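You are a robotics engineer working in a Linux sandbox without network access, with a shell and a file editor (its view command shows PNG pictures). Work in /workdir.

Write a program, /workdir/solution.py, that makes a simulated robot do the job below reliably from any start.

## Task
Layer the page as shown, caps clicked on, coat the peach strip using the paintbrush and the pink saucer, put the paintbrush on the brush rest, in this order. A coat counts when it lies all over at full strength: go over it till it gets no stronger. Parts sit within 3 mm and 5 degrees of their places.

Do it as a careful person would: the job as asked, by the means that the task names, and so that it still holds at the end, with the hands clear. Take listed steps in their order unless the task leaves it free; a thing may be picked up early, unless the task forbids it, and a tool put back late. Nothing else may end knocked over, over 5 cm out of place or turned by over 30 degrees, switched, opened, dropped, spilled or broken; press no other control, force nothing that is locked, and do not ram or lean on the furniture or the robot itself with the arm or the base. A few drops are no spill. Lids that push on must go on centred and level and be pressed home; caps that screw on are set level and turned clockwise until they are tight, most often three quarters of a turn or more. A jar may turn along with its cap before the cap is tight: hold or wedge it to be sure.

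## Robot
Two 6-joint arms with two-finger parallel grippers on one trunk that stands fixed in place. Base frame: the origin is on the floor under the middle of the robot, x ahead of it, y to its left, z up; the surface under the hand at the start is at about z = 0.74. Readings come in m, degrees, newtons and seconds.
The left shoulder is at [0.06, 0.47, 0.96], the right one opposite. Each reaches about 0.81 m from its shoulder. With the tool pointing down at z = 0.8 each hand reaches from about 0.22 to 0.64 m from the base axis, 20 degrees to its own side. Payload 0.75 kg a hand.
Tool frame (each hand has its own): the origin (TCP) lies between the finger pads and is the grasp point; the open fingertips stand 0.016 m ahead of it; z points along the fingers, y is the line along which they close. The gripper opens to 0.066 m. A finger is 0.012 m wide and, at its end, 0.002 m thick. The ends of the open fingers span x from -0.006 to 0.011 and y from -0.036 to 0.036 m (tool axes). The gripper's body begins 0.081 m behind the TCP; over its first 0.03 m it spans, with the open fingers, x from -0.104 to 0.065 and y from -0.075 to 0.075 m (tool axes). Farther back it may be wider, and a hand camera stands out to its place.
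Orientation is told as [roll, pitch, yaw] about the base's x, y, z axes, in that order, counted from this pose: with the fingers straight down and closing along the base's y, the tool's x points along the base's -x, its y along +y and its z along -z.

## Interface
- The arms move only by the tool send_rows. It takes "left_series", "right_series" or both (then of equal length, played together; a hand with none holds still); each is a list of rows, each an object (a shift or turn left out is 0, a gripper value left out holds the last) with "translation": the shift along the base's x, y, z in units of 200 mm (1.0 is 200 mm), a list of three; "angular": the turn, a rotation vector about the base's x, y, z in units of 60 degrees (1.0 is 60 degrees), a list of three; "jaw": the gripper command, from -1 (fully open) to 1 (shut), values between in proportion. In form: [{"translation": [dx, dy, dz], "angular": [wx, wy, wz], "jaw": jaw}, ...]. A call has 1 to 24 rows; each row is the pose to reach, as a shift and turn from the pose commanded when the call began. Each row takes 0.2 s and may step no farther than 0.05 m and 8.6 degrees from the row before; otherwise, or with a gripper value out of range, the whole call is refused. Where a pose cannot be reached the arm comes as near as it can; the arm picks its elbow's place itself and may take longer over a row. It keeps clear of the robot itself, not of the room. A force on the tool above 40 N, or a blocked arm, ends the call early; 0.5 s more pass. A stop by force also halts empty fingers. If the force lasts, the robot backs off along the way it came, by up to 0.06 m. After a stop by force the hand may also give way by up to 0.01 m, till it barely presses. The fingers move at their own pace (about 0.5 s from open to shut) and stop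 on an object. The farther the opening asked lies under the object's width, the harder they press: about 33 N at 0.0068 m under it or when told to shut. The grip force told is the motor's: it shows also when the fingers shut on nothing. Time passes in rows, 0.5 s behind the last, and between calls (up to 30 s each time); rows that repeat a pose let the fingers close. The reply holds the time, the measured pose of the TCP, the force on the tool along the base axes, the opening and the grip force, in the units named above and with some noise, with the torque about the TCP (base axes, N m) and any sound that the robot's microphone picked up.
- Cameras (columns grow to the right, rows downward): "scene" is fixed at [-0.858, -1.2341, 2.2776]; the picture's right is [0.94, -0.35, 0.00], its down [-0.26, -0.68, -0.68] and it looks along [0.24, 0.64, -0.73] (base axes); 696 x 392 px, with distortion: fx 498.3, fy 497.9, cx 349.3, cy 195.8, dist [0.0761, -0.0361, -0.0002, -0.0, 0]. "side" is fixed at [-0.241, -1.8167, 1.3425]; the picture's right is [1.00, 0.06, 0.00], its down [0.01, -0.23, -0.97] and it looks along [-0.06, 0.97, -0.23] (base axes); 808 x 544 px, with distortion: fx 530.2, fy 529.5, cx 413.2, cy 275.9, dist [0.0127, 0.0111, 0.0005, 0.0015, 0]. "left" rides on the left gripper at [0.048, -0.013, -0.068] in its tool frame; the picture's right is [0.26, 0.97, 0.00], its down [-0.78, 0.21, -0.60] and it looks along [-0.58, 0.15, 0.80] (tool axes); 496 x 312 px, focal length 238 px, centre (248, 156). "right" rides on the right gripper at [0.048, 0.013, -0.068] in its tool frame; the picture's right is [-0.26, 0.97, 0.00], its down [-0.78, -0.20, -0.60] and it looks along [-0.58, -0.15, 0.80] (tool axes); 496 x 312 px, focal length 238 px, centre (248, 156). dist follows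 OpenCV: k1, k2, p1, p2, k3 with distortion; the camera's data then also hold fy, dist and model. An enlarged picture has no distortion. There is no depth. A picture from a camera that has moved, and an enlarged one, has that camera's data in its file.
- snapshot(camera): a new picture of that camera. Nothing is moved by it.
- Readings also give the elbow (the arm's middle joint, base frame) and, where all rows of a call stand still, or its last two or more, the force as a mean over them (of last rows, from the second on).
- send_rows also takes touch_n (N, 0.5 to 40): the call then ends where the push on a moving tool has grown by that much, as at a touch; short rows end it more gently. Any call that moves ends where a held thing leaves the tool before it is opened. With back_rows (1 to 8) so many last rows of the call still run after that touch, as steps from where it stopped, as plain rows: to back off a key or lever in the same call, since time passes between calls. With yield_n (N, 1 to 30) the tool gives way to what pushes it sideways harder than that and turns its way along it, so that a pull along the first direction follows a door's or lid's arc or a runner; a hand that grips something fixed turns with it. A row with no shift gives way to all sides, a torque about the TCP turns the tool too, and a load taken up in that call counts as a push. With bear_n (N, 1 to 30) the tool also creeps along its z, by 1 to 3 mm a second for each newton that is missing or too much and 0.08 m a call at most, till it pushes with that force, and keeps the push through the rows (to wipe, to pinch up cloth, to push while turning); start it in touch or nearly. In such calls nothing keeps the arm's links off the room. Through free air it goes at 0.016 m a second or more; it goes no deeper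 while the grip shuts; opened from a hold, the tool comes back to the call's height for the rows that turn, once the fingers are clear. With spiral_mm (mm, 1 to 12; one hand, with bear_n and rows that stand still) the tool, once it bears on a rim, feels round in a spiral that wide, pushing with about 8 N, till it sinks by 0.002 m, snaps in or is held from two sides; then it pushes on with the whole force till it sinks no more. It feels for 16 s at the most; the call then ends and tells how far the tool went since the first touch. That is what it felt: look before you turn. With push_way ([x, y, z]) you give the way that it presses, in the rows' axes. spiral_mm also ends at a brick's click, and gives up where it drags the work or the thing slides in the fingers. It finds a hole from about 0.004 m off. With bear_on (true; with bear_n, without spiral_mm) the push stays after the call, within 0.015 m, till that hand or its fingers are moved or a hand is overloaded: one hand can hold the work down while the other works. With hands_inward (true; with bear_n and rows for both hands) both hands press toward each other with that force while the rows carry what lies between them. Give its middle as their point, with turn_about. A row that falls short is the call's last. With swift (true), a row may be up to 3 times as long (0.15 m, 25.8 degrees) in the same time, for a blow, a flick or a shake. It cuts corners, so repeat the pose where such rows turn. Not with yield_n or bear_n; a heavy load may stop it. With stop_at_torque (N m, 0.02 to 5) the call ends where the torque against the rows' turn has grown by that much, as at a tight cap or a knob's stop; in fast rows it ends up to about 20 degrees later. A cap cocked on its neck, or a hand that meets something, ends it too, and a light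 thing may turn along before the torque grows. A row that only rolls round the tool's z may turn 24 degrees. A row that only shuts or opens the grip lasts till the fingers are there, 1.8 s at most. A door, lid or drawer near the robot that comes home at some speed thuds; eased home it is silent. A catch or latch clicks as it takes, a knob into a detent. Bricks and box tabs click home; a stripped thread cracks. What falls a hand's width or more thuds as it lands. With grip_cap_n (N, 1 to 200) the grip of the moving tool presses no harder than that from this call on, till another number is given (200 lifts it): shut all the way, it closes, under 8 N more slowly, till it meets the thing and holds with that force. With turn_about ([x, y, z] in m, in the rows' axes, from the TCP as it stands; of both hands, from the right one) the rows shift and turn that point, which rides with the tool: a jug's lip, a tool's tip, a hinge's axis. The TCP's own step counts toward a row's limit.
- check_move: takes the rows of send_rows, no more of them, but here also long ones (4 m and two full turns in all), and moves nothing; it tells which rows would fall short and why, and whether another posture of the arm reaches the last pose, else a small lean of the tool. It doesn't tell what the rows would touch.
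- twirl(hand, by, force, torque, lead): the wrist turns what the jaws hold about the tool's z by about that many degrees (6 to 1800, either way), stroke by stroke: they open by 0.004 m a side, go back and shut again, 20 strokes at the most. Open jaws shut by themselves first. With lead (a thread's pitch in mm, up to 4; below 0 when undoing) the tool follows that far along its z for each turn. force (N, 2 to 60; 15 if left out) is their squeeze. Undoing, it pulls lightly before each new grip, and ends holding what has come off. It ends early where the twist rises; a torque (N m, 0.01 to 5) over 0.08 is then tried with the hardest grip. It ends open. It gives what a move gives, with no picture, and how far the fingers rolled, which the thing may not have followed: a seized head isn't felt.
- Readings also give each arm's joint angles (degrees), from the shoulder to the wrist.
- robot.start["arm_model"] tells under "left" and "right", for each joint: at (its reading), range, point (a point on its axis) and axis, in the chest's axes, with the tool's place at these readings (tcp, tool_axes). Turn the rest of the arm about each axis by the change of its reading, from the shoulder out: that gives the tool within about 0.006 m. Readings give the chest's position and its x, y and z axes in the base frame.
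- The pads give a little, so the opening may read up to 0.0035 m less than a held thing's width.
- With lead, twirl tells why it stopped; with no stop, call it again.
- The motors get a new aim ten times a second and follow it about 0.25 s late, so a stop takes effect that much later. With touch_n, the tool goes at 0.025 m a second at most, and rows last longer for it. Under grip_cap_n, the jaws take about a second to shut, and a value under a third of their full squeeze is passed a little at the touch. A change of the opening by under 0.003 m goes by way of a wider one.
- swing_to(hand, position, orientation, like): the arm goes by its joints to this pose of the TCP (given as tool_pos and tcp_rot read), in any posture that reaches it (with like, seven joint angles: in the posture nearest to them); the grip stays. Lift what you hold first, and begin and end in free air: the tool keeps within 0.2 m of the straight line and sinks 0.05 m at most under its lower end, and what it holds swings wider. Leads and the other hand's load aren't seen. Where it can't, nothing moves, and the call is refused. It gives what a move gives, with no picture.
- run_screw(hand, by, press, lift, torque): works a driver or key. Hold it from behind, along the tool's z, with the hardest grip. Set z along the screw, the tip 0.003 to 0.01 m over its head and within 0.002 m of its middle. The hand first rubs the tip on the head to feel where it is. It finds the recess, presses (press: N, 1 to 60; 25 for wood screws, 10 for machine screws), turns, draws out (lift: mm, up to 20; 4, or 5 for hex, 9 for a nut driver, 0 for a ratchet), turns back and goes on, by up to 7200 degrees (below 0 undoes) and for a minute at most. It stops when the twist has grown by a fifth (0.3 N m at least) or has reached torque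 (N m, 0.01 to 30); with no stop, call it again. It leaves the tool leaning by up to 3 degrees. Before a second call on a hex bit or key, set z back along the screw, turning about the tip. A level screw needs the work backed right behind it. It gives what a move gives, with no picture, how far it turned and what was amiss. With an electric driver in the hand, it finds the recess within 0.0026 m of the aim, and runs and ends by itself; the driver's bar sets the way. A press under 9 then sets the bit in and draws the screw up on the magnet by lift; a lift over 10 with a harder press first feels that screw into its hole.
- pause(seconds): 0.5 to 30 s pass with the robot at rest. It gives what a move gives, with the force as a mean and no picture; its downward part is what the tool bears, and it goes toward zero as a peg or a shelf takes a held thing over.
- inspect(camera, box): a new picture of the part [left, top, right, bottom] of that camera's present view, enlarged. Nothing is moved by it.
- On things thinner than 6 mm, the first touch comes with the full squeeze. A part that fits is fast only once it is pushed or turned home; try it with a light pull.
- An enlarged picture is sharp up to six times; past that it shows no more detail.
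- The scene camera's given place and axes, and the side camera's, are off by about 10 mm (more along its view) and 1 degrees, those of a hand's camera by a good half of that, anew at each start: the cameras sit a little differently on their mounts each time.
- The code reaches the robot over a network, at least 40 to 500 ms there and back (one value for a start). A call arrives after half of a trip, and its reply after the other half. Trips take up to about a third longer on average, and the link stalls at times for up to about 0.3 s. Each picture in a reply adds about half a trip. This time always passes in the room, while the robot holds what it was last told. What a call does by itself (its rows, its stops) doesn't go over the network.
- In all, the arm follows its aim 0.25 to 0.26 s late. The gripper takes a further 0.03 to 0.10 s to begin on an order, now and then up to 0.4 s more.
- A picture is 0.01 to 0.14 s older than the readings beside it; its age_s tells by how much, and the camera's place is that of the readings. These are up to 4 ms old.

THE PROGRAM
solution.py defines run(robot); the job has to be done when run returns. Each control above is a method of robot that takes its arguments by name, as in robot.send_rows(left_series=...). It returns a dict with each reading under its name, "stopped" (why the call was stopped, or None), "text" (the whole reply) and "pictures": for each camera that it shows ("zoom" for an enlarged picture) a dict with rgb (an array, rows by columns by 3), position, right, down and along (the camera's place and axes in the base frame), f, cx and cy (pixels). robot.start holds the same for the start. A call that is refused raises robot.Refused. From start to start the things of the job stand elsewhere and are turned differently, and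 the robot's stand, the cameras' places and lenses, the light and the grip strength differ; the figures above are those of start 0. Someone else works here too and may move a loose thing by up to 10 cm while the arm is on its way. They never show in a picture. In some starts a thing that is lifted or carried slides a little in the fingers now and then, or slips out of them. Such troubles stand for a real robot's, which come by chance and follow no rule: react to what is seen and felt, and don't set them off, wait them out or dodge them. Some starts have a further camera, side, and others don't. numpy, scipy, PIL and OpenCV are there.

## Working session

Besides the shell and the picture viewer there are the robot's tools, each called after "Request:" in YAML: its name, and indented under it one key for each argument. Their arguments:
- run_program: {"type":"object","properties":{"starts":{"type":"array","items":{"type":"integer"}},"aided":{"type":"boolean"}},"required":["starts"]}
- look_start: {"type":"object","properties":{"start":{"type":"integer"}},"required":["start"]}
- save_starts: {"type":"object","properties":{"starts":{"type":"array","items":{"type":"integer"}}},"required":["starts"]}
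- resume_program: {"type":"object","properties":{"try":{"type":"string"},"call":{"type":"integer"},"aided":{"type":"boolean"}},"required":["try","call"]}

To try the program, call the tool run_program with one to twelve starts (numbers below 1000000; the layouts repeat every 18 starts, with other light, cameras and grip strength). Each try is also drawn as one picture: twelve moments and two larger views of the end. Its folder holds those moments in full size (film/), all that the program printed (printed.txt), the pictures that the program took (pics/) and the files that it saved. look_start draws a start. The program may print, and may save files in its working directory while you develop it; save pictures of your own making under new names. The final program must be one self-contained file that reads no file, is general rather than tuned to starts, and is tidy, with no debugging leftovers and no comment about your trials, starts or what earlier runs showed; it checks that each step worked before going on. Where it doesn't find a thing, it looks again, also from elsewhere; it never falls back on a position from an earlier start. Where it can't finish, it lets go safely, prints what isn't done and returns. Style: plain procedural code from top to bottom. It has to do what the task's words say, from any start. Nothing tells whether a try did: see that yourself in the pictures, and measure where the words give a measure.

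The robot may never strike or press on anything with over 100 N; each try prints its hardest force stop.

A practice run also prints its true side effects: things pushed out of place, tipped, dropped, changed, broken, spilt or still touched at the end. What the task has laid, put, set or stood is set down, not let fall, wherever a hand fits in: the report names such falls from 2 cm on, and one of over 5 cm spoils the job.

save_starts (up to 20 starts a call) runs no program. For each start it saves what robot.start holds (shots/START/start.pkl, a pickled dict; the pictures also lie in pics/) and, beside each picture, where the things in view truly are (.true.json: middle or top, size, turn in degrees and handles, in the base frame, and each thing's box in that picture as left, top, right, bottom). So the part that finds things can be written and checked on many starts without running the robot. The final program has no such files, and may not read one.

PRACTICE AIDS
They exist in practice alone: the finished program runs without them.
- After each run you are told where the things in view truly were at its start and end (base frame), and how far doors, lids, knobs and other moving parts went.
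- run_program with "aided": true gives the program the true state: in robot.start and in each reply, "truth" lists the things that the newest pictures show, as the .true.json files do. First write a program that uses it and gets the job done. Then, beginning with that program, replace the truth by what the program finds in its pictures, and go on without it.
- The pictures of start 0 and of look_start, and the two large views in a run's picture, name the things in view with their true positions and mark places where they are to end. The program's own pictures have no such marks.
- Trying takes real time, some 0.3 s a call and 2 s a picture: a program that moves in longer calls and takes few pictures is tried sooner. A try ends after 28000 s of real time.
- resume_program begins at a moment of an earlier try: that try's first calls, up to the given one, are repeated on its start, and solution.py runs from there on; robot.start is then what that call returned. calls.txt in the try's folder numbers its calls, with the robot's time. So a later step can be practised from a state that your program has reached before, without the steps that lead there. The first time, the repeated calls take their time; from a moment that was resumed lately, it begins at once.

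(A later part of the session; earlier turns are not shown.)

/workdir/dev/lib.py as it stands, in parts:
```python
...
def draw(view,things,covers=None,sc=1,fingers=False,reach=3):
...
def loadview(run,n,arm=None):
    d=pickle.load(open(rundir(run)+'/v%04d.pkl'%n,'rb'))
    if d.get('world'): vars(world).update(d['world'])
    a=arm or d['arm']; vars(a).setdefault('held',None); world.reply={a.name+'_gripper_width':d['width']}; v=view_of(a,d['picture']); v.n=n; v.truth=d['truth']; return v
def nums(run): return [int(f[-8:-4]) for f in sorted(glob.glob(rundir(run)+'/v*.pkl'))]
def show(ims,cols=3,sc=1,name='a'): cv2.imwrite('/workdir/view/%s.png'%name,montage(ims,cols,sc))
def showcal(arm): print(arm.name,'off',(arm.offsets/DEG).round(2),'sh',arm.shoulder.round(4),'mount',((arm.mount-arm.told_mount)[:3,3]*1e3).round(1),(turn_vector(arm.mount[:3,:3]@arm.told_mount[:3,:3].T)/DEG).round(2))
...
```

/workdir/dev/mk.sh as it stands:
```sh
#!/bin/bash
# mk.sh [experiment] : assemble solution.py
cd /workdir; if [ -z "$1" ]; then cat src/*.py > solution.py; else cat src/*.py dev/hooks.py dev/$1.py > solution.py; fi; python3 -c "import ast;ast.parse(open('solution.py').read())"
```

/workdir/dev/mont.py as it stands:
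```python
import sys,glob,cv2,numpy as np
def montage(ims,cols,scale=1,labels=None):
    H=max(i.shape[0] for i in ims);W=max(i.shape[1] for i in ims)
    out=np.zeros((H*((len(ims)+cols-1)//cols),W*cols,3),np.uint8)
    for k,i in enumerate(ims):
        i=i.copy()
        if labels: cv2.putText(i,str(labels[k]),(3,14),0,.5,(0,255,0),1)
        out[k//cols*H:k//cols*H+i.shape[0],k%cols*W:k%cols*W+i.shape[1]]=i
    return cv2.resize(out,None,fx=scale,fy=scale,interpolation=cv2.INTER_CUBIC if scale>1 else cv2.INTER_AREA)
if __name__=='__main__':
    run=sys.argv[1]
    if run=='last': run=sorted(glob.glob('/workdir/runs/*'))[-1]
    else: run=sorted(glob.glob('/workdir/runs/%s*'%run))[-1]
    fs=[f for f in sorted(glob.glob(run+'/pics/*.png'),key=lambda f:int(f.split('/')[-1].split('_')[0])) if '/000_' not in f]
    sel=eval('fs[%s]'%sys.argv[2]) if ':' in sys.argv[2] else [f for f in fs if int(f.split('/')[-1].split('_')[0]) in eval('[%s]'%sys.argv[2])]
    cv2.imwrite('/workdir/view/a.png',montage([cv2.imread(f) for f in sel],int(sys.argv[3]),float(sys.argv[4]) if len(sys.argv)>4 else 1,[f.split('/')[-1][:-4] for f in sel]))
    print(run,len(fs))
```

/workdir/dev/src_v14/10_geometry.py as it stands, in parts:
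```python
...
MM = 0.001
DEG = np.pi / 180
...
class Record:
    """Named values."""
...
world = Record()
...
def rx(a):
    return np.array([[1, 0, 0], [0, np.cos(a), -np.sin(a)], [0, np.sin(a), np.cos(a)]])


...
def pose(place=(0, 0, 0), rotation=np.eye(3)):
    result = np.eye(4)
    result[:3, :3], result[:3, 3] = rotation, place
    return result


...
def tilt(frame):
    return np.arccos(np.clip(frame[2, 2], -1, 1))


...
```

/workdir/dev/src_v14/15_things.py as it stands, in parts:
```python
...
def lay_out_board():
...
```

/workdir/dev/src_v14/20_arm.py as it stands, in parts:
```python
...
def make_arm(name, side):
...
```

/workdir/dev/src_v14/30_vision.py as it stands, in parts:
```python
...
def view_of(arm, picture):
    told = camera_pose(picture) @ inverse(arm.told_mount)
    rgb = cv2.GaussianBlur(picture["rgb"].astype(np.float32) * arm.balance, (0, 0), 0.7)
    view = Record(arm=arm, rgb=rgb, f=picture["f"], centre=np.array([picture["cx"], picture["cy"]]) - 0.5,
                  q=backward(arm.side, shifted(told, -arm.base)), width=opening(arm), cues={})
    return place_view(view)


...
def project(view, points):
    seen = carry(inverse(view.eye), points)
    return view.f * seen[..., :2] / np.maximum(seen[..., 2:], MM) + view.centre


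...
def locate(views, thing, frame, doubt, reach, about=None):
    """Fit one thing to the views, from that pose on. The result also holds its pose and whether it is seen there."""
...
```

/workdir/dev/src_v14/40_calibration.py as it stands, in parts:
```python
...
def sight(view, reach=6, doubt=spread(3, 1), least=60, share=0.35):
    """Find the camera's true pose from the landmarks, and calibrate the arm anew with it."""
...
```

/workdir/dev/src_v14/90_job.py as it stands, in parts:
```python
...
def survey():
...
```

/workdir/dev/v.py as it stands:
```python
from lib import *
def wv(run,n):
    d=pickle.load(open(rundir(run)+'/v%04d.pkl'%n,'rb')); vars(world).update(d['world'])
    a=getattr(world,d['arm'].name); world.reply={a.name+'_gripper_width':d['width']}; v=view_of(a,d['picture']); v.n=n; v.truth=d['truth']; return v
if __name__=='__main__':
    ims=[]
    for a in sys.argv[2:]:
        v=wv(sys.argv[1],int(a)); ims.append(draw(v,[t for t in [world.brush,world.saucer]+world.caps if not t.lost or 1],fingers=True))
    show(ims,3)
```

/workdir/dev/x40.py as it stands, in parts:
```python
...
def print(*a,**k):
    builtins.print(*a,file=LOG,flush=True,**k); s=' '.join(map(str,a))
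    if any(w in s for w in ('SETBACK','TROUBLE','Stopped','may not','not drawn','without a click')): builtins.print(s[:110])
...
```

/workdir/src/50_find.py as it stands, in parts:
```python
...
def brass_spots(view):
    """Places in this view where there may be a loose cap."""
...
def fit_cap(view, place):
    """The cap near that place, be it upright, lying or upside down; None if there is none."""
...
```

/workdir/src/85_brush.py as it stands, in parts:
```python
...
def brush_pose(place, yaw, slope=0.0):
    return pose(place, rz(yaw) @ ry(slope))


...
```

```bash
cd /workdir; cat src/40_calibration*; ls runs/102_start216/pics | grep png | head -32 | tr '\n' ' '; ls runs/102_start219/pics | grep png | head -28 | tr '\n' ' '
```

```text
# ---------------------------------------------------------------- calibration

BOARD_BROWN = np.array([1.22, 1, 0.835])
TOUR = {"left": ((-0.12, 0.36, 0.22, 0, -15), (-0.14, 0.25, 0.20, 0, -10), (-0.13, 0.10, 0.13, 35, 5), (-0.07, 0.14, 0.13, -50, 15),
                 (0.0, 0.04, 0.22, -25, 0), (-0.08, 0.02, 0.12, -45, 30), (-0.14, 0.02, 0.2, -15, -15)),
        "right": ((-0.13, -0.05, 0.22, 10, -12), (-0.13, -0.06, 0.11, -20, 5), (-0.07, -0.07, 0.12, 50, 25),
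                  (0.08, -0.12, 0.2, 25, -10), (0.02, -0.26, 0.2, 80, -20), (0.08, -0.38, 0.22, 0, -20),
                  (-0.13, -0.42, 0.22, 0, -20), (-0.17, -0.47, 0.18, 60, -25), (-0.13, -0.24, 0.22, 0, -20))}


def find_board(view, cast):
    """Match the pattern of page and strips to a view with that warm a cast. Returns the move from where it was expected."""
    cell = 0.005
    xs, ys = np.arange(-0.4, 0.9, cell), np.arange(-0.9, 0.9, cell)
    top, shown = from_above(view, xs, ys, PAGE_TOP)
    red, green, blue = cv2.split(cv2.blur(top, (3, 3)) * [1 - cast, 1, 1 + cast])
    level = np.median(green[shown]) if shown.any() else 128
    classes = np.dstack([blue - red > 8, (blue > level) & (abs(red - blue) < 0.16 * red),
                         (green < level) & (red > blue) & (red < 1.75 * blue)])
    classes = ((classes - 0.4) * shown[..., None]).astype(np.float32)
    best = (-np.inf, None)
    for yaw in np.arange(-18, 19, 3) * DEG:
        pattern = np.zeros((110, 190, 3), np.float32)
        layers = [(world.board, (0, 0, 0.4)), (world.page, (0, 1, 0))]
        for thing, weight in layers + [(s, (2 * (s.kind == "blue"), 0, 0)) for s in world.strips]:
            cells = carry(pose(rotation=rz(yaw)) @ thing.pose, thing.points)[:, 1::-1] / cell + [95, 55]
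            cv2.fillConvexPoly(pattern, cv2.convexHull(cells.round().astype(np.int32)), weight)
        _, score, _, (column, row) = cv2.minMaxLoc(cv2.matchTemplate(classes, pattern, cv2.TM_CCORR))
        if score > best[0]:
            best = (score, pose([xs[row + 55], ys[column + 95], 0], rz(yaw)))
    return best[1]


def landmarks():
    loose = (world.left.held, world.right.held)
    return [world.board, world.page] + [s for s in world.strips if s.kind != "black" and not s.lost and s not in loose]


def sight(view, reach=6, doubt=spread(3, 1), least=60, share=0.35):
    """Find the camera's true pose from the landmarks, and calibrate the arm anew with it."""
    fit = align([(view, thing) for thing in landmarks()], view.eye, doubt, reach, [world.board, world.page, *world.strips])
    if fit.count < least or fit.share < share:
        return False
    unsure = np.linalg.inv(fit.information / 4 + np.diag(doubt ** -2))
    view.arm.sightings.append((view.q, inverse(fit.moved) @ view.eye, unsure))
    calibrate(view.arm)
    place_view(view)
    return True


def calibrate(arm):
    """Fit the joints' offsets, the shoulder's place and the camera's mount to all sightings, the newest above all."""
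    weights = [np.linalg.inv(np.linalg.cholesky(unsure + np.diag(spread(0.5, 0.12) ** 2)))
               for _, _, unsure in arm.sightings[:-1]]
    weights.append(np.linalg.inv(np.linalg.cholesky(arm.sightings[-1][2] + np.diag(spread(0.15, 0.06) ** 2))))
    height = arm.base[2] - TABLE_HEIGHT

    seen_mount, mount_weight = arm.seen_mount

    def misses(x):
        mount = seen_mount @ nudge(x[9:])
        found = [weight @ difference(eye, shifted(forward(arm.side, q + x[:6]), x[6:9]) @ mount)
                 for (q, eye, _), weight in zip(arm.sightings, weights)]
        return np.r_[np.concatenate(found), x[:6] / (3 * DEG), (x[8] - height) / 0.005, mount_weight @ x[9:]]

    x, trust = np.r_[arm.offsets, arm.shoulder, difference(seen_mount, arm.mount)], np.ones(6 * len(weights) + 13)
    for _ in range(6):
        now = misses(x)
        slopes = np.array([misses(x + step) - now for step in np.eye(len(x)) * 1e-5]).T / 1e-5
        step = np.linalg.lstsq(slopes * trust[:, None], -now * trust, rcond=None)[0]
        x = x + step
        trust[:-13] = np.repeat((1 + (misses(x)[:-13].reshape(-1, 6) ** 2).sum(1) / 20) ** -0.5, 6)
        if abs(step).max() < 1e-4 and trust.min() > 0.7:
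            break
    arm.offsets, arm.shoulder, arm.mount = x[:6], x[6:9], seen_mount @ nudge(x[9:])


def fit_mount(arm, views):
    """Find where the camera sits on the hand from the outlines of the fingers at several openings."""
    best = None
    for shift in np.vstack([np.zeros(3), np.eye(3), -np.eye(3)]) * 8 * MM:
        arm.mount = shifted(arm.told_mount, shift)
        pairs = [(place_view(view), body("finger", view.tool, finger_points(view.width, side, FINGER_TIP, FINGER_WAIST)))
                 for view in views for side in (-1, 1)]
        fit = align(pairs, views[0].eye, spread(8, 0.7), 30)
        if best is None or fit.count > best[0].count:
            best = (fit, inverse(views[0].tool) @ inverse(fit.moved) @ views[0].eye)
        if fit.share > 0.85:
            break
    fit, arm.mount = best
    arm.seen_mount = (arm.mount, np.linalg.cholesky(fit.information + np.diag(spread(8, 0.7) ** -2)).T)
    return fit.share > 0.7


def find_self(arm, view):
    """A sighting for an arm that isn't calibrated yet."""
    expected = view.eye
    if arm.sightings and sight(view, 13, spread(20, 3), 80, 0.65):
        return True
    for cast in (0, 0.08, -0.08):
        view.eye = expected
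        view.eye = inverse(find_board(view, cast)) @ expected
        if sight(view, 13, spread(30, 6), 150, 0.8):
            return True
    return False


def balance_colours(arm, views):
    """Take the colour cast out of this camera's pictures, going by the brown of the board's long edges."""
    edges = np.array(list(product((-0.135, 0.135), np.arange(-0.4, 0.4, 0.01), [BOARD_TOP])))
    seen = np.vstack([colours(view, edges) for view in views]) + 1
    gains = np.float32(BOARD_BROWN / np.median(seen / seen[:, 1:2], axis=0))
    arm.balance = arm.balance * gains
    for view in views:
        view.rgb, view.cues = view.rgb * gains, {}


def tour(arm):
    """Views of this arm's half of the table, from several sides."""
    make_way(arm)
    arm.jaw, views = arm.jaw if arm.held else WIDEST, []
    for x, y, z, yaw, pitch in TOUR[arm.name]:
        travel(arm, within_reach(arm, hand_pose([x, y, z], yaw * DEG, pitch * DEG)))
        views.append(look(arm))
        find_self(arm, views[-1])
    return [place_view(view) for view in views]


def calibrate_arm(arm):
    """Find the board and the arm's own errors. Returns the views taken on the way."""
    make_way(arm)
    for ahead, across in ((0.27, 0.42), (0.33, 0.42), (0.27, 0.28), (0.33, 0.55), (0.22, 0.5)):
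        travel(arm, hand_pose(arm.shoulder + [ahead, across * arm.side, 0.0]))
        views = []
        for width in (0.012, 0.038, WIDEST):
            set_jaw(arm, width)
            views.append(look(arm))
        if fit_mount(arm, views) and find_self(arm, place_view(views[-1])):
            break
    else:
        raise Trouble("the %s camera doesn't find the board" % arm.name)
    views = [place_view(view) for view in views[-1:] + tour(arm)]
    if len(arm.sightings) < 4:
        raise Trouble("the %s camera loses sight of the board" % arm.name)
    balance_colours(arm, views)
    return views
000_left.png 000_right.png 000_scene.png 000_side.png 007_right.png 010_right.png 012_right.png 014_right.png 017_right.png 019_right.png 022_right.png 024_right.png 027_right.png 029_right.png 032_right.png 034_right.png 040_left.png 042_left.png 044_left.png 047_left.png 049_left.png 052_left.png 054_left.png 057_left.png 060_left.png 062_left.png 068_right.png 081_right.png 085_left.png 091_left.png 100_left.png 104_right.png 000_left.png 000_right.png 000_scene.png 000_side.png 007_right.png 010_right.png 012_right.png 014_right.png 017_right.png 019_right.png 022_right.png 024_right.png 027_right.png 029_right.png 032_right.png 034_right.png 040_left.png 042_left.png 044_left.png 047_left.png 049_left.png 052_left.png 054_left.png 057_left.png 060_left.png 062_left.png 066_right.png 081_right.png 
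```

Request:
save_starts:
  starts: [216,219]

```text
shots/216: start.pkl, pics/000_scene.true.json, pics/000_right.true.json, pics/000_left.true.json, pics/000_side.true.json
shots/219: start.pkl, pics/000_scene.true.json, pics/000_right.true.json, pics/000_left.true.json, pics/000_side.true.json
```

```bash
cd /workdir/dev; cat > rp.py <<'E'
from v import *
import lib
def replay(s):
    start=pickle.load(open('/workdir/shots/%d/start.pkl'%s,'rb')); files=sorted(glob.glob('/workdir/runs/102_start%d/pics/*.png'%s))[4:]
    world.robot=Record(start=start); world.reply=dict(start); world.sounds=[]; world.failures=[]; world.setbacks=0
    world.left,world.right=make_arm('left',-1),make_arm('right',1); lay_out_board()
    def pic(arm,k,width=.066,up=1):
        f=[f for f in files if f.split('/')[-1].startswith('%03d'%k)][0] if k else files.pop(0)
        d=json.load(open(f[:-3]+'json')); d['rgb']=cv2.imread(f)[...,::-1]
        if up>1: d['rgb']=cv2.resize(d['rgb'],None,fx=up,fy=up,interpolation=cv2.INTER_CUBIC); d['f']*=up; d['cx']*=up; d['cy']*=up
        if k: world.reply[arm.name+'_gripper_width']=width
        v=view_of(arm,d); v.n=k; return v
    def sj(arm,w,f=None): world.reply[arm.name+'_gripper_width']=w
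    lib.travel=lambda *a,**k:None; lib.make_way=lambda a:None; lib.set_jaw=sj; lib.look=lambda arm,*a:pic(arm,0)
    survey(); return pic
E
cat > t63.py <<'E'
from rp import *
pic=replay(219); showcal(world.right)
b=world.brush; arm=world.right
v=pic(arm,81); print(sight(v))
doubt=np.r_[4 * MM, 3 * MM, MM, 5 * DEG, 2 * DEG, 3 * DEG]
for z in (.008,.006):
  for roll in (0,55,-55):
    f=locate([v],b,brush_pose([.019,-.478,z],-15*DEG)@pose(rotation=rx(roll*DEG)),doubt,9); print(z,roll,f.count,round(f.share,2),f.pose[:3,3],round(tilt(f.pose)/DEG),f.pose[2,0])
pic=replay(216); arm=world.left; showcal(arm); world.caps=[]
for s in world.strips: s.lost=True
ims=[]
for k,up in ((364,1),(368,1),(416,4),(418,4),(420,3),(422,3)):
    v=pic(arm,k,up=up,width=.066 if k!=368 else .038)
    spots=[s for s in brass_spots(v if up==1 else pic(arm,k)) if s[1]>.1]; caps=[fit_cap(v,s) for s in spots]
    print(k,[s.round(3) for s in spots],[c.pose[:3,2].round(2) if c else None for c in caps])
    if spots:
        im=draw(v,[c for c in caps if c]); u=project(v,spots[0]).astype(int); im=cv2.copyMakeBorder(im,150,150,150,150,0); ims.append(im[u[1]:u[1]+300,u[0]:u[0]+300])
show(ims,3)
E
sleep 5; python t63.py
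```

```text
right off [-0.32 -0.2   0.11  0.95  0.64 -0.24] sh [-0.4774 -0.5206  0.2178] mount [-7.6  3.7 -6.5] [ 0.04 -0.06 -0.16]
False
0.008 0 98 0.75 [ 0.021  -0.4826  0.0073] 19 -0.04856505987337857
0.008 55 107 0.84 [ 0.018  -0.4824  0.003 ] 41 0.00662799845921241
0.008 -55 106 0.8 [ 0.018  -0.4812  0.0104] 54 0.05511572850163545
0.006 0 95 0.73 [ 0.0206 -0.4827  0.0057] 22 -0.04081137227496081
0.006 55 108 0.85 [ 0.0183 -0.4828  0.0007] 42 0.01794681698429421
0.006 -55 106 0.81 [ 0.0177 -0.4815  0.0082] 55 0.03363337534578373
left off [ 1.03  0.5  -0.18 -3.62 -0.89 -0.14] sh [-0.384   0.4173  0.2216] mount [ 1.6  3.3 -1.3] [ 0.1   0.02 -0.47]
364 [array([-0.011,  0.14 ,  0.015])] [array([ 0.39, -0.92,  0.01])]
368 [array([-0.015,  0.149,  0.015])] [array([ 0.4 , -0.91,  0.  ])]
416 [array([0.015, 0.201, 0.015])] [array([ 0., -0., -1.])]
418 [array([0.014, 0.201, 0.015])] [array([-0.88, -0.47, -0.  ])]
420 [array([0.015, 0.201, 0.015])] [array([-0., -0., -1.])]
422 [array([0.014, 0.202, 0.015])] [array([ 0., -0., -1.])]
```

```bash
cd /workdir; cp -r src dev/src_v15; dev/mk.sh; grep -n "look_at(" solution.py | cut -c1-150; grep -n "check_cap\|setbacks" solution.py | cut -c1-120
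```

```text
1101:def look_at(arm, place, distance, way=0, lean=-25):
1124:    return [look_at(nearer_arm(place), place + [0, by, 0], 0.27, way) for by, way in ((0, 0), (0.08, 60), (-0.08, -60))]
1152:        spots = [spot for spot in brass_spots(look_at(arm, place, 0.16, way, lean)) if norm(spot - place) < 0.02]
1612:        if not bears_cap(look_at(arm, post.pose[:3, 3], 0.14), post):
1747:    view = look_at(world.right, brush.pose[:3, 3], 0.22)
1916:    fit = locate([look_at(arm, saucer.pose[:3, 3], 0.21)], saucer, saucer.pose, doubt, 13)
1147:def check_cap(cap, way):
1151:    for lean in (-25, 5) if world.setbacks % 3 < 2 else (5, -25):
1311:        world.setbacks = attempt
1638:                check_cap(cap, way)
```

Request:
run_program:
  starts: [217,219,224,225,226,227,228,229,230,231,232,233]

```text
start 217: the program ran to its end; ended at 770 s after 449 calls; force stops 0; side effects: none; picture: runs/104_start217/film.png
truly, at the start (base frame, m): blue strip middle [0.49, 0.225, 0.763], turned -90.0 degrees; blue strip middle [0.49, -0.15, 0.763], turned -90.0 degrees; black strip middle [0.49, 0.305, 0.763], turned -90.0 degrees; black strip middle [0.49, 0.375, 0.763], turned -90.0 degrees; peach strip middle [0.49, 0.138, 0.763], turned -90.0 degrees; post cap middle [0.586, -0.211, 0.755], turned -135.0 degrees; post cap middle [0.389, -0.484, 0.746], turned 69.0 degrees; post cap middle [0.484, -0.098, 0.755], turned 112.0 degrees; post cap middle [0.322, -0.239, 0.746], turned -135.0 degrees; post cap middle [0.589, -0.256, 0.755], turned -31.0 degrees; post cap middle [0.333, -0.177, 0.747], turned -97.0 degrees; paintbrush middle [0.467, -0.235, 0.77], turned 0.0 degrees; pink saucer middle [0.575, -0.388, 0.755], turned -132.0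 degrees; brush rest top [0.465, -0.235, 0.765], turned 90.0 degrees; journal with brass posts middle [0.49, 0.0, 0.765], turned -90.0 degrees; paintbrush bristles middle [0.572, -0.235, 0.771], turned to 0.1 degrees (shut -45.0, open 45.0)
truly, at the end (base frame, m): blue strip middle [0.489, 0.039, 0.763], turned -90.0 degrees; blue strip middle [0.489, -0.04, 0.763], turned -90.0 degrees; black strip middle [0.489, 0.039, 0.767], turned -90.0 degrees; black strip middle [0.489, -0.04, 0.767], turned -90.0 degrees; peach strip middle [0.489, 0.0, 0.771], turned -90.0 degrees; post cap middle [0.404, -0.04, 0.776], turned -144.0 degrees; post cap middle [0.576, -0.04, 0.776], turned -173.0 degrees; post cap middle [0.576, 0.04, 0.776], turned 125.0 degrees; post cap middle [0.576, 0.0, 0.78], turned -89.0 degrees; post cap middle [0.404, 0.04, 0.776], turned -42.0 degrees; post cap middle [0.404, 0.0, 0.78], turned -161.0 degrees; paintbrush middle [0.466, -0.234, 0.77], turned 0.0 degrees; pink saucer middle [0.575, -0.388, 0.755], turned -132.0 degrees; brush rest top [0.465, -0.235, 0.765], turned 90.0 degrees; paintbrush bristles middle [0.571, -0.234, 0.771], turned to 0.1 degrees (shut -45.0, open 45.0)
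truly, parts that move: paintbrush bristles turns from -45 (shut) to 45 (open) degrees: 0.1 at the start, -14.3 to 0.1 on the way, 0.1 at the end

start 219: the program ran to its end; ended at 1054 s after 531 calls; force stops 0; side effects: none; picture: runs/104_start219/film.png
truly, at the start (base frame, m): blue strip middle [0.54, 0.275, 0.763], turned -90.0 degrees; blue strip middle [0.54, -0.1, 0.763], turned -90.0 degrees; black strip middle [0.54, 0.355, 0.763], turned -90.0 degrees; black strip middle [0.54, 0.425, 0.763], turned -90.0 degrees; peach strip middle [0.54, 0.188, 0.763], turned -90.0 degrees; post cap middle [0.545, -0.157, 0.755], turned 103.0 degrees; post cap middle [0.36, -0.288, 0.746], turned 61.0 degrees; post cap middle [0.416, -0.14, 0.755], turned 175.0 degrees; post cap middle [0.621, -0.222, 0.755], turned -116.0 degrees; paintbrush middle [0.517, -0.187, 0.756], turned -36.0 degrees; pink saucer middle [0.665, -0.299, 0.755], turned 25.0 degrees; brush rest top [0.515, -0.185, 0.765], turned 90.0 degrees; journal with brass posts middle [0.54, 0.05, 0.765], turned -90.0 degrees; brown work board middle [0.54, 0.05, 0.755], turned -90.0 degrees
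truly, at the end (base frame, m): blue strip middle [0.54, 0.09, 0.763], turned -90.0 degrees; blue strip middle [0.539, 0.011, 0.763], turned -90.0 degrees; black strip middle [0.54, 0.09, 0.767], turned -90.0 degrees; black strip middle [0.54, 0.01, 0.767], turned -90.0 degrees; peach strip middle [0.539, 0.051, 0.771], turned -90.0 degrees; post cap middle [0.453, 0.05, 0.78], turned 155.0 degrees; post cap middle [0.625, 0.05, 0.78], turned -15.0 degrees; post cap middle [0.625, 0.01, 0.776], turned -141.0 degrees; post cap middle [0.453, 0.09, 0.776], turned 76.0 degrees; post cap middle [0.625, 0.09, 0.776], turned -157.0 degrees; post cap middle [0.453, 0.01, 0.776], turned -75.0 degrees; paintbrush middle [0.513, -0.183, 0.771], turned 0.0 degrees; pink saucer middle [0.665, -0.299, 0.755], turned 25.0 degrees; brush rest top [0.515, -0.185, 0.765], turned 90.0 degrees
truly, parts that move: paintbrush bristles turns from -45 (shut) to 45 (open) degrees: 0.1 at the start, -21.6 to 0.1 on the way, 0.1 at the end

start 224: the program ran to its end; ended at 911 s after 443 calls; force stops 0; side effects: none; picture: runs/104_start224/film.png
truly, at the start (base frame, m): blue strip middle [0.44, 0.275, 0.763], turned -90.0 degrees; blue strip middle [0.44, -0.1, 0.763], turned -90.0 degrees; black strip middle [0.44, 0.355, 0.763], turned -90.0 degrees; black strip middle [0.44, 0.425, 0.763], turned -90.0 degrees; peach strip middle [0.44, 0.188, 0.763], turned -90.0 degrees; post cap middle [0.342, -0.16, 0.755], turned -128.0 degrees; post cap middle [0.609, -0.109, 0.746], turned -122.0 degrees; post cap middle [0.45, -0.047, 0.755], turned -80.0 degrees; post cap middle [0.612, -0.285, 0.746], turned -39.0 degrees; post cap middle [0.5, -0.435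, 0.746], turned -55.0 degrees; post cap middle [0.442, -0.427, 0.746], turned 128.0 degrees; paintbrush middle [0.509, -0.177, 0.764], turned 2.0 degrees; pink saucer middle [0.523, -0.314, 0.755], turned 87.0 degrees; brush rest top [0.415, -0.185, 0.765], turned 90.0 degrees; journal with brass posts middle [0.44, 0.05, 0.765], turned -90.0 degrees; brown work board middle [0.44, 0.05, 0.755], turned -90.0 degrees
truly, at the end (base frame, m): blue strip middle [0.439, 0.09, 0.763], turned -90.0 degrees; blue strip middle [0.439, 0.011, 0.763], turned -90.0 degrees; black strip middle [0.44, 0.09, 0.767], turned -90.0 degrees; black strip middle [0.44, 0.01, 0.767], turned -90.0 degrees; peach strip middle [0.44, 0.05, 0.771], turned -90.0 degrees; post cap middle [0.526, 0.01, 0.776], turned -70.0 degrees; post cap middle [0.526, 0.05, 0.78], turned -88.0 degrees; post cap middle [0.526, 0.09, 0.776], turned -67.0 degrees; post cap middle [0.354, 0.05, 0.78], turned -174.0 degrees; post cap middle [0.354, 0.09, 0.776], turned 77.0 degrees; post cap middle [0.354, 0.01, 0.776], turned 147.0 degrees; paintbrush middle [0.415, -0.184, 0.77], turned -1.0 degrees; pink saucer middle [0.523, -0.314, 0.755], turned 87.0 degrees; brush rest top [0.415, -0.185, 0.765], turned 90.0 degrees; paintbrush bristles middle [0.519, -0.185, 0.771], turned to 0.1 degrees (shut -45.0, open 45.0)
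truly, parts that move: paintbrush bristles turns from -45 (shut) to 45 (open) degrees: 0.1 at the start, -21 to 0.1 on the way, 0.1 at the end

start 225: the program ran to its end; ended at 983 s after 483 calls; force stops 0; side effects: none; picture: runs/104_start225/film.png
truly, at the start (base frame, m): blue strip middle [0.44, 0.325, 0.763], turned -90.0 degrees; blue strip middle [0.44, -0.05, 0.763], turned -90.0 degrees; black strip middle [0.44, 0.405, 0.763], turned -90.0 degrees; black strip middle [0.44, 0.475, 0.763], turned -90.0 degrees; peach strip middle [0.44, 0.238, 0.763], turned -90.0 degrees; post cap middle [0.583, -0.092, 0.755], turned 61.0 degrees; post cap middle [0.302, 0.048, 0.755], turned 56.0 degrees; post cap middle [0.316, -0.366, 0.746], turned 112.0 degrees; post cap middle [0.258, -0.305, 0.746], turned 6.0 degrees; post cap middle [0.431, -0.181, 0.755], turned -144.0 degrees; post cap middle [0.528, -0.142, 0.755], turned 1.0 degrees; paintbrush middle [0.479, -0.097, 0.768], turned -91.0 degrees; pink saucer middle [0.543, -0.258, 0.755], turned -5.0 degrees; brush rest top [0.415, -0.135, 0.765], turned 90.0 degrees; journal with brass posts middle [0.44, 0.1, 0.765], turned -90.0 degrees; brown work board middle [0.44, 0.1, 0.755], turned -90.0 degrees
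truly, at the end (base frame, m): blue strip middle [0.44, 0.139, 0.763], turned -90.0 degrees; blue strip middle [0.44, 0.06, 0.763], turned -90.0 degrees; black strip middle [0.44, 0.14, 0.767], turned -90.0 degrees; black strip middle [0.441, 0.059, 0.767], turned -90.0 degrees; peach strip middle [0.44, 0.099, 0.771], turned -90.0 degrees; post cap middle [0.526, 0.1, 0.78], turned 137.0 degrees; post cap middle [0.526, 0.14, 0.776], turned 21.0 degrees; post cap middle [0.354, 0.059, 0.776], turned -119.0 degrees; post cap middle [0.354, 0.099, 0.78], turned -59.0 degrees; post cap middle [0.526, 0.06, 0.776], turned -83.0 degrees; post cap middle [0.354, 0.139, 0.776], turned 43.0 degrees; paintbrush middle [0.415, -0.134, 0.771], turned -2.0 degrees; pink saucer middle [0.543, -0.258, 0.755], turned -5.0 degrees; brush rest top [0.415, -0.135, 0.765], turned 90.0 degrees; paintbrush bristles middle [0.52, -0.137, 0.772], turned to 0.1 degrees (shut -45.0, open 45.0); journal with brass posts middle [0.44, 0.1, 0.765], turned -90.0 degrees
truly, parts that move: paintbrush bristles turns from -45 (shut) to 45 (open) degrees: -1.2 at the start, -23.4 to 0.1 on the way, 0.1 at the end

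start 226: the program ran to its end; ended at 952 s after 485 calls; force stops 0; side effects: none; picture: runs/104_start226/film.png
truly, at the start (base frame, m): blue strip middle [0.49, 0.325, 0.763], turned -90.0 degrees; blue strip middle [0.49, -0.05, 0.763], turned -90.0 degrees; black strip middle [0.49, 0.405, 0.763], turned -90.0 degrees; black strip middle [0.49, 0.475, 0.763], turned -90.0 degrees; peach strip middle [0.49, 0.238, 0.763], turned -90.0 degrees; post cap middle [0.605, -0.196, 0.755], turned 157.0 degrees; post cap middle [0.307, -0.286, 0.746], turned 145.0 degrees; post cap middle [0.426, -0.168, 0.755], turned 41.0 degrees; post cap middle [0.363, 0.017, 0.755], turned -173.0 degrees; post cap middle [0.557, 0.001, 0.755], turned -44.0 degrees; post cap middle [0.322, -0.182, 0.746], turned -65.0 degrees; paintbrush middle [0.467, -0.135, 0.77], turned 0.0 degrees; pink saucer middle [0.441, -0.41, 0.746], turned -107.0 degrees; brush rest top [0.465, -0.135, 0.765], turned 90.0 degrees; journal with brass posts middle [0.49, 0.1, 0.765], turned -90.0 degrees; brown work board middle [0.49, 0.1, 0.755], turned -90.0 degrees
truly, at the end (base frame, m): blue strip middle [0.491, 0.139, 0.763], turned -90.0 degrees; blue strip middle [0.49, 0.061, 0.763], turned -90.0 degrees; black strip middle [0.49, 0.139, 0.767], turned -90.0 degrees; black strip middle [0.49, 0.061, 0.767], turned -90.0 degrees; peach strip middle [0.49, 0.099, 0.771], turned -90.0 degrees; post cap middle [0.404, 0.06, 0.776], turned -174.0 degrees; post cap middle [0.576, 0.1, 0.78], turned -173.0 degrees; post cap middle [0.404, 0.14, 0.776], turned -1.0 degrees; post cap middle [0.576, 0.14, 0.776], turned -121.0 degrees; post cap middle [0.576, 0.06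, 0.776], turned -10.0 degrees; post cap middle [0.404, 0.1, 0.78], turned -39.0 degrees; paintbrush middle [0.467, -0.134, 0.77], turned 0.0 degrees; pink saucer middle [0.441, -0.41, 0.746], turned -107.0 degrees; brush rest top [0.465, -0.135, 0.765], turned 90.0 degrees
truly, parts that move: paintbrush bristles turns from -45 (shut) to 45 (open) degrees: 0.1 at the start, -17.3 to 0.1 on the way, 0.1 at the end

start 227: the program ran to its end; ended at 813 s after 404 calls; force stops 0; side effects: none; picture: runs/104_start227/film.png
truly, at the start (base frame, m): blue strip middle [0.49, 0.275, 0.763], turned -90.0 degrees; blue strip middle [0.49, -0.1, 0.763], turned -90.0 degrees; black strip middle [0.49, 0.355, 0.763], turned -90.0 degrees; black strip middle [0.49, 0.425, 0.763], turned -90.0 degrees; peach strip middle [0.49, 0.188, 0.763], turned -90.0 degrees; post cap middle [0.357, -0.423, 0.746], turned -149.0 degrees; post cap middle [0.412, -0.217, 0.755], turned -72.0 degrees; post cap middle [0.347, -0.052, 0.755], turned -47.0 degrees; post cap middle [0.555, -0.05, 0.755], turned -117.0 degrees; post cap middle [0.418, -0.049, 0.755], turned 71.0 degrees; paintbrush middle [0.467, -0.185, 0.77], turned 0.0 degrees; pink saucer middle [0.466, -0.317, 0.755], turned -73.0 degrees; brush rest top [0.465, -0.185, 0.765], turned 90.0 degrees; journal with brass posts middle [0.49, 0.05, 0.765], turned -90.0 degrees; brown work board middle [0.49, 0.05, 0.755], turned -90.0 degrees; paintbrush bristles middle [0.572, -0.185, 0.771], turned to 0.1 degrees (shut -45.0, open 45.0)
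truly, at the end (base frame, m): blue strip middle [0.489, 0.09, 0.763], turned -90.0 degrees; blue strip middle [0.49, 0.01, 0.763], turned -90.0 degrees; black strip middle [0.49, 0.09, 0.767], turned -90.0 degrees; black strip middle [0.49, 0.01, 0.767], turned -90.0 degrees; peach strip middle [0.489, 0.05, 0.771], turned -90.0 degrees; post cap middle [0.404, 0.05, 0.78], turned -26.0 degrees; post cap middle [0.576, 0.05, 0.78], turned -62.0 degrees; post cap middle [0.575, 0.09, 0.776], turned -36.0 degrees; post cap middle [0.403, 0.09, 0.776], turned -130.0 degrees; post cap middle [0.404, 0.01, 0.776], turned 61.0 degrees; post cap middle [0.576, 0.01, 0.776], turned 114.0 degrees; paintbrush middle [0.465, -0.182, 0.771], turned 0.0 degrees; pink saucer middle [0.466, -0.317, 0.755], turned -73.0 degrees; brush rest top [0.465, -0.185, 0.765], turned 90.0 degrees; paintbrush bristles middle [0.57, -0.183, 0.772], turned to 0.1 degrees (shut -45.0, open 45.0)
truly, parts that move: paintbrush bristles turns from -45 (shut) to 45 (open) degrees: 0.1 at the start, -22.5 to 0.1 on the way, 0.1 at the end

start 228: the program ran to its end; ended at 951 s after 475 calls; force stops 0; side effects: none; picture: runs/104_start228/film.png
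truly, at the start (base frame, m): blue strip middle [0.49, 0.225, 0.763], turned -90.0 degrees; blue strip middle [0.49, -0.15, 0.763], turned -90.0 degrees; black strip middle [0.49, 0.305, 0.763], turned -90.0 degrees; black strip middle [0.49, 0.375, 0.763], turned -90.0 degrees; peach strip middle [0.49, 0.138, 0.763], turned -90.0 degrees; post cap middle [0.454, -0.234, 0.755], turned 68.0 degrees; post cap middle [0.421, -0.501, 0.746], turned -67.0 degrees; post cap middle [0.404, -0.207, 0.755], turned -119.0 degrees; post cap middle [0.544, -0.367, 0.755], turned 110.0 degrees; post cap middle [0.63, -0.235, 0.755], turned 103.0 degrees; post cap middle [0.479, -0.39, 0.755], turned 75.0 degrees; paintbrush middle [0.377, -0.25, 0.761], turned 50.0 degrees; pink saucer middle [0.625, -0.353, 0.755], turned 136.0 degrees; brush rest top [0.465, -0.235, 0.765], turned 90.0 degrees; journal with brass posts middle [0.49, 0.0, 0.765], turned -90.0 degrees; brown work board middle [0.49, 0.0, 0.755], turned -90.0 degrees
truly, at the end (base frame, m): blue strip middle [0.49, 0.039, 0.763], turned -90.0 degrees; blue strip middle [0.489, -0.04, 0.763], turned -90.0 degrees; black strip middle [0.489, 0.041, 0.767], turned -90.0 degrees; black strip middle [0.489, -0.039, 0.767], turned -90.0 degrees; peach strip middle [0.489, 0.001, 0.771], turned -90.0 degrees; post cap middle [0.404, 0.04, 0.776], turned 153.0 degrees; post cap middle [0.576, 0.0, 0.78], turned 23.0 degrees; post cap middle [0.576, 0.04, 0.776], turned -6.0 degrees; post cap middle [0.576, -0.04, 0.776], turned -179.0 degrees; post cap middle [0.404, 0.0, 0.78], turned 159.0 degrees; post cap middle [0.404, -0.04, 0.776], turned 116.0 degrees; paintbrush middle [0.465, -0.234, 0.77], turned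 -1.0 degrees; pink saucer middle [0.625, -0.353, 0.755], turned 136.0 degrees; brush rest top [0.465, -0.235, 0.765], turned 90.0 degrees
truly, parts that move: paintbrush bristles turns from -45 (shut) to 45 (open) degrees: 0.1 at the start, -21.4 to 0.1 on the way, 0.1 at the end

start 229: the program ran to its end; ended at 989 s after 514 calls; force stops 0; side effects: none; picture: runs/104_start229/film.png
truly, at the start (base frame, m): blue strip middle [0.54, 0.375, 0.763], turned -90.0 degrees; blue strip middle [0.54, 0.0, 0.763], turned -90.0 degrees; black strip middle [0.54, 0.455, 0.763], turned -90.0 degrees; black strip middle [0.54, 0.525, 0.763], turned -90.0 degrees; peach strip middle [0.54, 0.288, 0.763], turned -90.0 degrees; post cap middle [0.364, 0.009, 0.746], turned 94.0 degrees; post cap middle [0.425, -0.262, 0.755], turned 142.0 degrees; post cap middle [0.362, 0.115, 0.746], turned -33.0 degrees; post cap middle [0.431, -0.106, 0.755], turned 98.0 degrees; paintbrush middle [0.482, -0.06, 0.768], turned -38.0 degrees; pink saucer middle [0.573, -0.202, 0.755], turned -112.0 degrees; brush rest top [0.515, -0.085, 0.765], turned 90.0 degrees; journal with brass posts middle [0.54, 0.15, 0.765], turned -90.0 degrees; brown work board middle [0.54, 0.15, 0.755], turned -90.0 degrees; paintbrush bristles middle [0.564, -0.124, 0.764], turned to -0.3 degrees (shut -45.0, open 45.0)
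truly, at the end (base frame, m): blue strip middle [0.539, 0.19, 0.763], turned -90.0 degrees; blue strip middle [0.539, 0.111, 0.763], turned -90.0 degrees; black strip middle [0.539, 0.19, 0.767], turned -89.0 degrees; black strip middle [0.539, 0.11, 0.767], turned -90.0 degrees; peach strip middle [0.539, 0.151, 0.771], turned -90.0 degrees; post cap middle [0.454, 0.11, 0.776], turned -119.0 degrees; post cap middle [0.625, 0.19, 0.776], turned 95.0 degrees; post cap middle [0.626, 0.15, 0.78], turned -129.0 degrees; post cap middle [0.626, 0.11, 0.776], turned 30.0 degrees; post cap middle [0.453, 0.19, 0.776], turned 75.0 degrees; post cap middle [0.454, 0.15, 0.78], turned -164.0 degrees; paintbrush middle [0.518, -0.084, 0.77], turned 0.0 degrees; pink saucer middle [0.573, -0.202, 0.755], turned -112.0 degrees; brush rest top [0.515, -0.085, 0.765], turned 90.0 degrees; journal with brass posts middle [0.54, 0.15, 0.765], turned -90.0 degrees
truly, parts that move: paintbrush bristles turns from -45 (shut) to 45 (open) degrees: -0.3 at the start, -21.5 to 0.1 on the way, 0.1 at the end

start 230: the program ran to its end; ended at 951 s after 460 calls; force stops 0; side effects: none; picture: runs/104_start230/film.png
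truly, at the start (base frame, m): blue strip middle [0.44, 0.375, 0.763], turned -90.0 degrees; blue strip middle [0.44, 0.0, 0.763], turned -90.0 degrees; black strip middle [0.44, 0.455, 0.763], turned -90.0 degrees; black strip middle [0.44, 0.525, 0.763], turned -90.0 degrees; peach strip middle [0.44, 0.288, 0.763], turned -90.0 degrees; post cap middle [0.256, -0.195, 0.746], turned -147.0 degrees; post cap middle [0.39, -0.261, 0.755], turned -16.0 degrees; post cap middle [0.309, -0.262, 0.755], turned -159.0 degrees; post cap middle [0.314, -0.056, 0.755], turned 66.0 degrees; post cap middle [0.299, -0.203, 0.755], turned -5.0 degrees; post cap middle [0.584, 0.015, 0.755], turned 67.0 degrees; paintbrush middle [0.417, -0.085, 0.77], turned 0.0 degrees; pink saucer middle [0.508, -0.239, 0.755], turned -80.0 degrees; brush rest top [0.415, -0.085, 0.765], turned 90.0 degrees; paintbrush bristles middle [0.522, -0.085, 0.771], turned to 0.1 degrees (shut -45.0, open 45.0); journal with brass posts middle [0.44, 0.15, 0.765], turned -90.0 degrees
truly, at the end (base frame, m): blue strip middle [0.439, 0.19, 0.763], turned -90.0 degrees; blue strip middle [0.439, 0.11, 0.763], turned -90.0 degrees; black strip middle [0.439, 0.19, 0.767], turned -90.0 degrees; black strip middle [0.44, 0.11, 0.767], turned -90.0 degrees; peach strip middle [0.439, 0.15, 0.771], turned -90.0 degrees; post cap middle [0.353, 0.191, 0.776], turned 117.0 degrees; post cap middle [0.353, 0.151, 0.78], turned 27.0 degrees; post cap middle [0.525, 0.151, 0.78], turned -106.0 degrees; post cap middle [0.525, 0.191, 0.776], turned 70.0 degrees; post cap middle [0.353, 0.111, 0.776], turned 71.0 degrees; post cap middle [0.525, 0.111, 0.776], turned 30.0 degrees; paintbrush middle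 [0.415, -0.083, 0.771], turned 0.0 degrees; pink saucer middle [0.508, -0.239, 0.755], turned -80.0 degrees; brush rest top [0.415, -0.085, 0.765], turned 90.0 degrees; journal with brass posts middle [0.439, 0.151, 0.765], turned -90.0 degrees; brown work board middle [0.44, 0.15, 0.755], turned -90.0 degrees
truly, parts that move: paintbrush bristles turns from -45 (shut) to 45 (open) degrees: 0.1 at the start, -18.3 to 0.1 on the way, 0.1 at the end

start 231: the program ran to its end; ended at 706 s after 399 calls; force stops 0; side effects: none; picture: runs/104_start231/film.png
truly, at the start (base frame, m): blue strip middle [0.44, 0.175, 0.763], turned -90.0 degrees; blue strip middle [0.44, -0.2, 0.763], turned -90.0 degrees; black strip middle [0.44, 0.255, 0.763], turned -90.0 degrees; black strip middle [0.44, 0.325, 0.763], turned -90.0 degrees; peach strip middle [0.44, 0.088, 0.763], turned -90.0 degrees; post cap middle [0.259, -0.385, 0.746], turned 51.0 degrees; post cap middle [0.581, -0.184, 0.755], turned 72.0 degrees; post cap middle [0.334, -0.529, 0.746], turned -168.0 degrees; post cap middle [0.584, -0.153, 0.755], turned -28.0 degrees; paintbrush middle [0.478, -0.254, 0.767], turned -88.0 degrees; pink saucer middle [0.534, -0.426, 0.755], turned 77.0 degrees; brush rest top [0.415, -0.285, 0.765], turned 90.0 degrees; journal with brass posts middle [0.44, -0.05, 0.765], turned -90.0 degrees; paintbrush bristles middle [0.481, -0.357, 0.752], turned to -1.4 degrees (shut -45.0, open 45.0); brown work board middle [0.44, -0.05, 0.755], turned -90.0 degrees
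truly, at the end (base frame, m): blue strip middle [0.439, -0.011, 0.763], turned -90.0 degrees; blue strip middle [0.439, -0.091, 0.763], turned -90.0 degrees; black strip middle [0.44, -0.011, 0.767], turned -90.0 degrees; black strip middle [0.439, -0.091, 0.767], turned -90.0 degrees; peach strip middle [0.439, -0.051, 0.771], turned -90.0 degrees; post cap middle [0.354, -0.05, 0.78], turned 82.0 degrees; post cap middle [0.526, -0.01, 0.776], turned 87.0 degrees; post cap middle [0.354, -0.01, 0.776], turned 165.0 degrees; post cap middle [0.526, -0.05, 0.78], turned -38.0 degrees; post cap middle [0.354, -0.09, 0.776], turned -65.0 degrees; post cap middle [0.526, -0.09, 0.776], turned -7.0 degrees; paintbrush middle [0.415, -0.286, 0.77], turned 0.0 degrees; pink saucer middle [0.534, -0.426, 0.755], turned 77.0 degrees; brush rest top [0.415, -0.285, 0.765], turned 90.0 degrees; paintbrush bristles middle [0.52, -0.286, 0.771], turned to 0.1 degrees (shut -45.0, open 45.0)
truly, parts that move: paintbrush bristles turns from -45 (shut) to 45 (open) degrees: -1.4 at the start, -16.9 to 0.1 on the way, 0.1 at the end

start 232: the program ran to its end; ended at 991 s after 499 calls; force stops 0; side effects: none; picture: runs/104_start232/film.png
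truly, at the start (base frame, m): blue strip middle [0.49, 0.275, 0.763], turned -90.0 degrees; blue strip middle [0.49, -0.1, 0.763], turned -90.0 degrees; black strip middle [0.49, 0.355, 0.763], turned -90.0 degrees; black strip middle [0.49, 0.425, 0.763], turned -90.0 degrees; peach strip middle [0.49, 0.188, 0.763], turned -90.0 degrees; post cap middle [0.343, -0.365, 0.755], turned 126.0 degrees; post cap middle [0.588, -0.302, 0.755], turned 6.0 degrees; post cap middle [0.345, -0.324, 0.755], turned 20.0 degrees; post cap middle [0.556, -0.308, 0.755], turned 166.0 degrees; post cap middle [0.49, -0.278, 0.755], turned 164.0 degrees; paintbrush middle [0.574, -0.191, 0.761], turned 125.0 degrees; pink saucer middle [0.5, -0.391, 0.752], turned 86.0 degrees; brush rest top [0.465, -0.185, 0.765], turned 90.0 degrees; journal with brass posts middle [0.49, 0.05, 0.765], turned -90.0 degrees; brown work board middle [0.49, 0.05, 0.755], turned -90.0 degrees
truly, at the end (base frame, m): blue strip middle [0.491, 0.091, 0.763], turned -90.0 degrees; blue strip middle [0.49, 0.011, 0.763], turned -90.0 degrees; black strip middle [0.491, 0.089, 0.767], turned -90.0 degrees; black strip middle [0.491, 0.01, 0.767], turned -90.0 degrees; peach strip middle [0.49, 0.051, 0.771], turned -90.0 degrees; post cap middle [0.576, 0.05, 0.78], turned -180.0 degrees; post cap middle [0.576, 0.01, 0.776], turned -105.0 degrees; post cap middle [0.404, 0.05, 0.78], turned 42.0 degrees; post cap middle [0.577, 0.09, 0.776], turned 57.0 degrees; post cap middle [0.404, 0.01, 0.776], turned -155.0 degrees; post cap middle [0.405, 0.09, 0.776], turned -168.0 degrees; paintbrush middle [0.463, -0.184, 0.771], turned 0.0 degrees; pink saucer middle [0.501, -0.391, 0.752], turned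 86.0 degrees; brush rest top [0.465, -0.185, 0.765], turned 90.0 degrees; paintbrush bristles middle [0.568, -0.184, 0.772], turned to 0.1 degrees (shut -45.0, open 45.0)
truly, parts that move: paintbrush bristles turns from -45 (shut) to 45 (open) degrees: 0.1 at the start, -23.9 to 0.1 on the way, 0.1 at the end

start 233: the program ran to its end; ended at 1003 s after 536 calls; force stops 0; side effects: none; picture: runs/104_start233/film.png
truly, at the start (base frame, m): blue strip middle [0.44, 0.175, 0.763], turned -90.0 degrees; blue strip middle [0.44, -0.2, 0.763], turned -90.0 degrees; black strip middle [0.44, 0.255, 0.763], turned -90.0 degrees; black strip middle [0.44, 0.325, 0.763], turned -90.0 degrees; peach strip middle [0.44, 0.088, 0.763], turned -90.0 degrees; post cap middle [0.265, -0.243, 0.746], turned -118.0 degrees; post cap middle [0.27, -0.159, 0.746], turned -47.0 degrees; post cap middle [0.323, -0.524, 0.746], turned 4.0 degrees; post cap middle [0.293, -0.374, 0.755], turned 114.0 degrees; post cap middle [0.555, -0.486, 0.746], turned 33.0 degrees; post cap middle [0.363, -0.53, 0.746], turned -10.0 degrees; paintbrush middle [0.314, -0.316, 0.756], turned 102.0 degrees; pink saucer middle [0.508, -0.412, 0.755], turned 165.0 degrees; brush rest top [0.415, -0.285, 0.765], turned 90.0 degrees; journal with brass posts middle [0.44, -0.05, 0.765], turned -90.0 degrees; paintbrush bristles middle [0.293, -0.214, 0.754], turned to 0.1 degrees (shut -45.0, open 45.0)
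truly, at the end (base frame, m): blue strip middle [0.44, -0.01, 0.763], turned -90.0 degrees; blue strip middle [0.439, -0.091, 0.763], turned -90.0 degrees; black strip middle [0.44, -0.011, 0.767], turned -90.0 degrees; black strip middle [0.44, -0.091, 0.767], turned -90.0 degrees; peach strip middle [0.44, -0.051, 0.771], turned -90.0 degrees; post cap middle [0.526, -0.05, 0.78], turned 148.0 degrees; post cap middle [0.354, -0.05, 0.78], turned 13.0 degrees; post cap middle [0.354, -0.09, 0.776], turned 171.0 degrees; post cap middle [0.354, -0.01, 0.776], turned 150.0 degrees; post cap middle [0.526, -0.09, 0.776], turned 167.0 degrees; post cap middle [0.526, -0.01, 0.776], turned 106.0 degrees; paintbrush middle [0.415, -0.283, 0.77], turned 0.0 degrees; pink saucer middle [0.508, -0.412, 0.755], turned 165.0 degrees; brush rest top [0.415, -0.285, 0.765], turned 90.0 degrees; paintbrush bristles middle [0.519, -0.283, 0.771], turned to -0.1 degrees (shut -45.0, open 45.0)
truly, parts that move: paintbrush bristles turns from -45 (shut) to 45 (open) degrees: 0.1 at the start, -0.2 to 19.4 on the way, -0.1 at the end
```

```bash
cd /workdir; for d in runs/104_*; do echo $d $(wc -c < $d/printed.txt) $(cat $d/printed.txt | head -3); done; cd dev; cat coats.py; python coats.py 104
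```

```text
runs/104_start217 0
runs/104_start219 0
runs/104_start224 0
runs/104_start225 0
runs/104_start226 0
runs/104_start227 0
runs/104_start228 0
runs/104_start229 0
runs/104_start230 0
runs/104_start231 0
runs/104_start232 0
runs/104_start233 0
import cv2,numpy as np,glob,json,sys
from mont import montage
ims=[]
for r in sorted(glob.glob('/workdir/runs/%s_*'%sys.argv[1])):
    cam=[(f,json.load(open(f[:-3]+'json'))) for f in sorted(glob.glob(r+'/pics/*_zoom.png'))]
    left=[(f,c) for f,c in cam[-6:] if c['along'][1]<-0.3 and c['position'][2]>0.95]
    if not left: continue
    lo=min(c['f'] for f,c in left)
    f=[f for f,c in left if c['f']<lo*1.08][-1]
    im=cv2.resize(cv2.imread(f),(496,312)); cv2.putText(im,r[-3:]+' '+f.split('/')[-1][:3],(5,20),0,0.7,(0,255,0),2); ims.append(im)
cv2.imwrite('/workdir/view/b.png',montage(ims,3,1))
```

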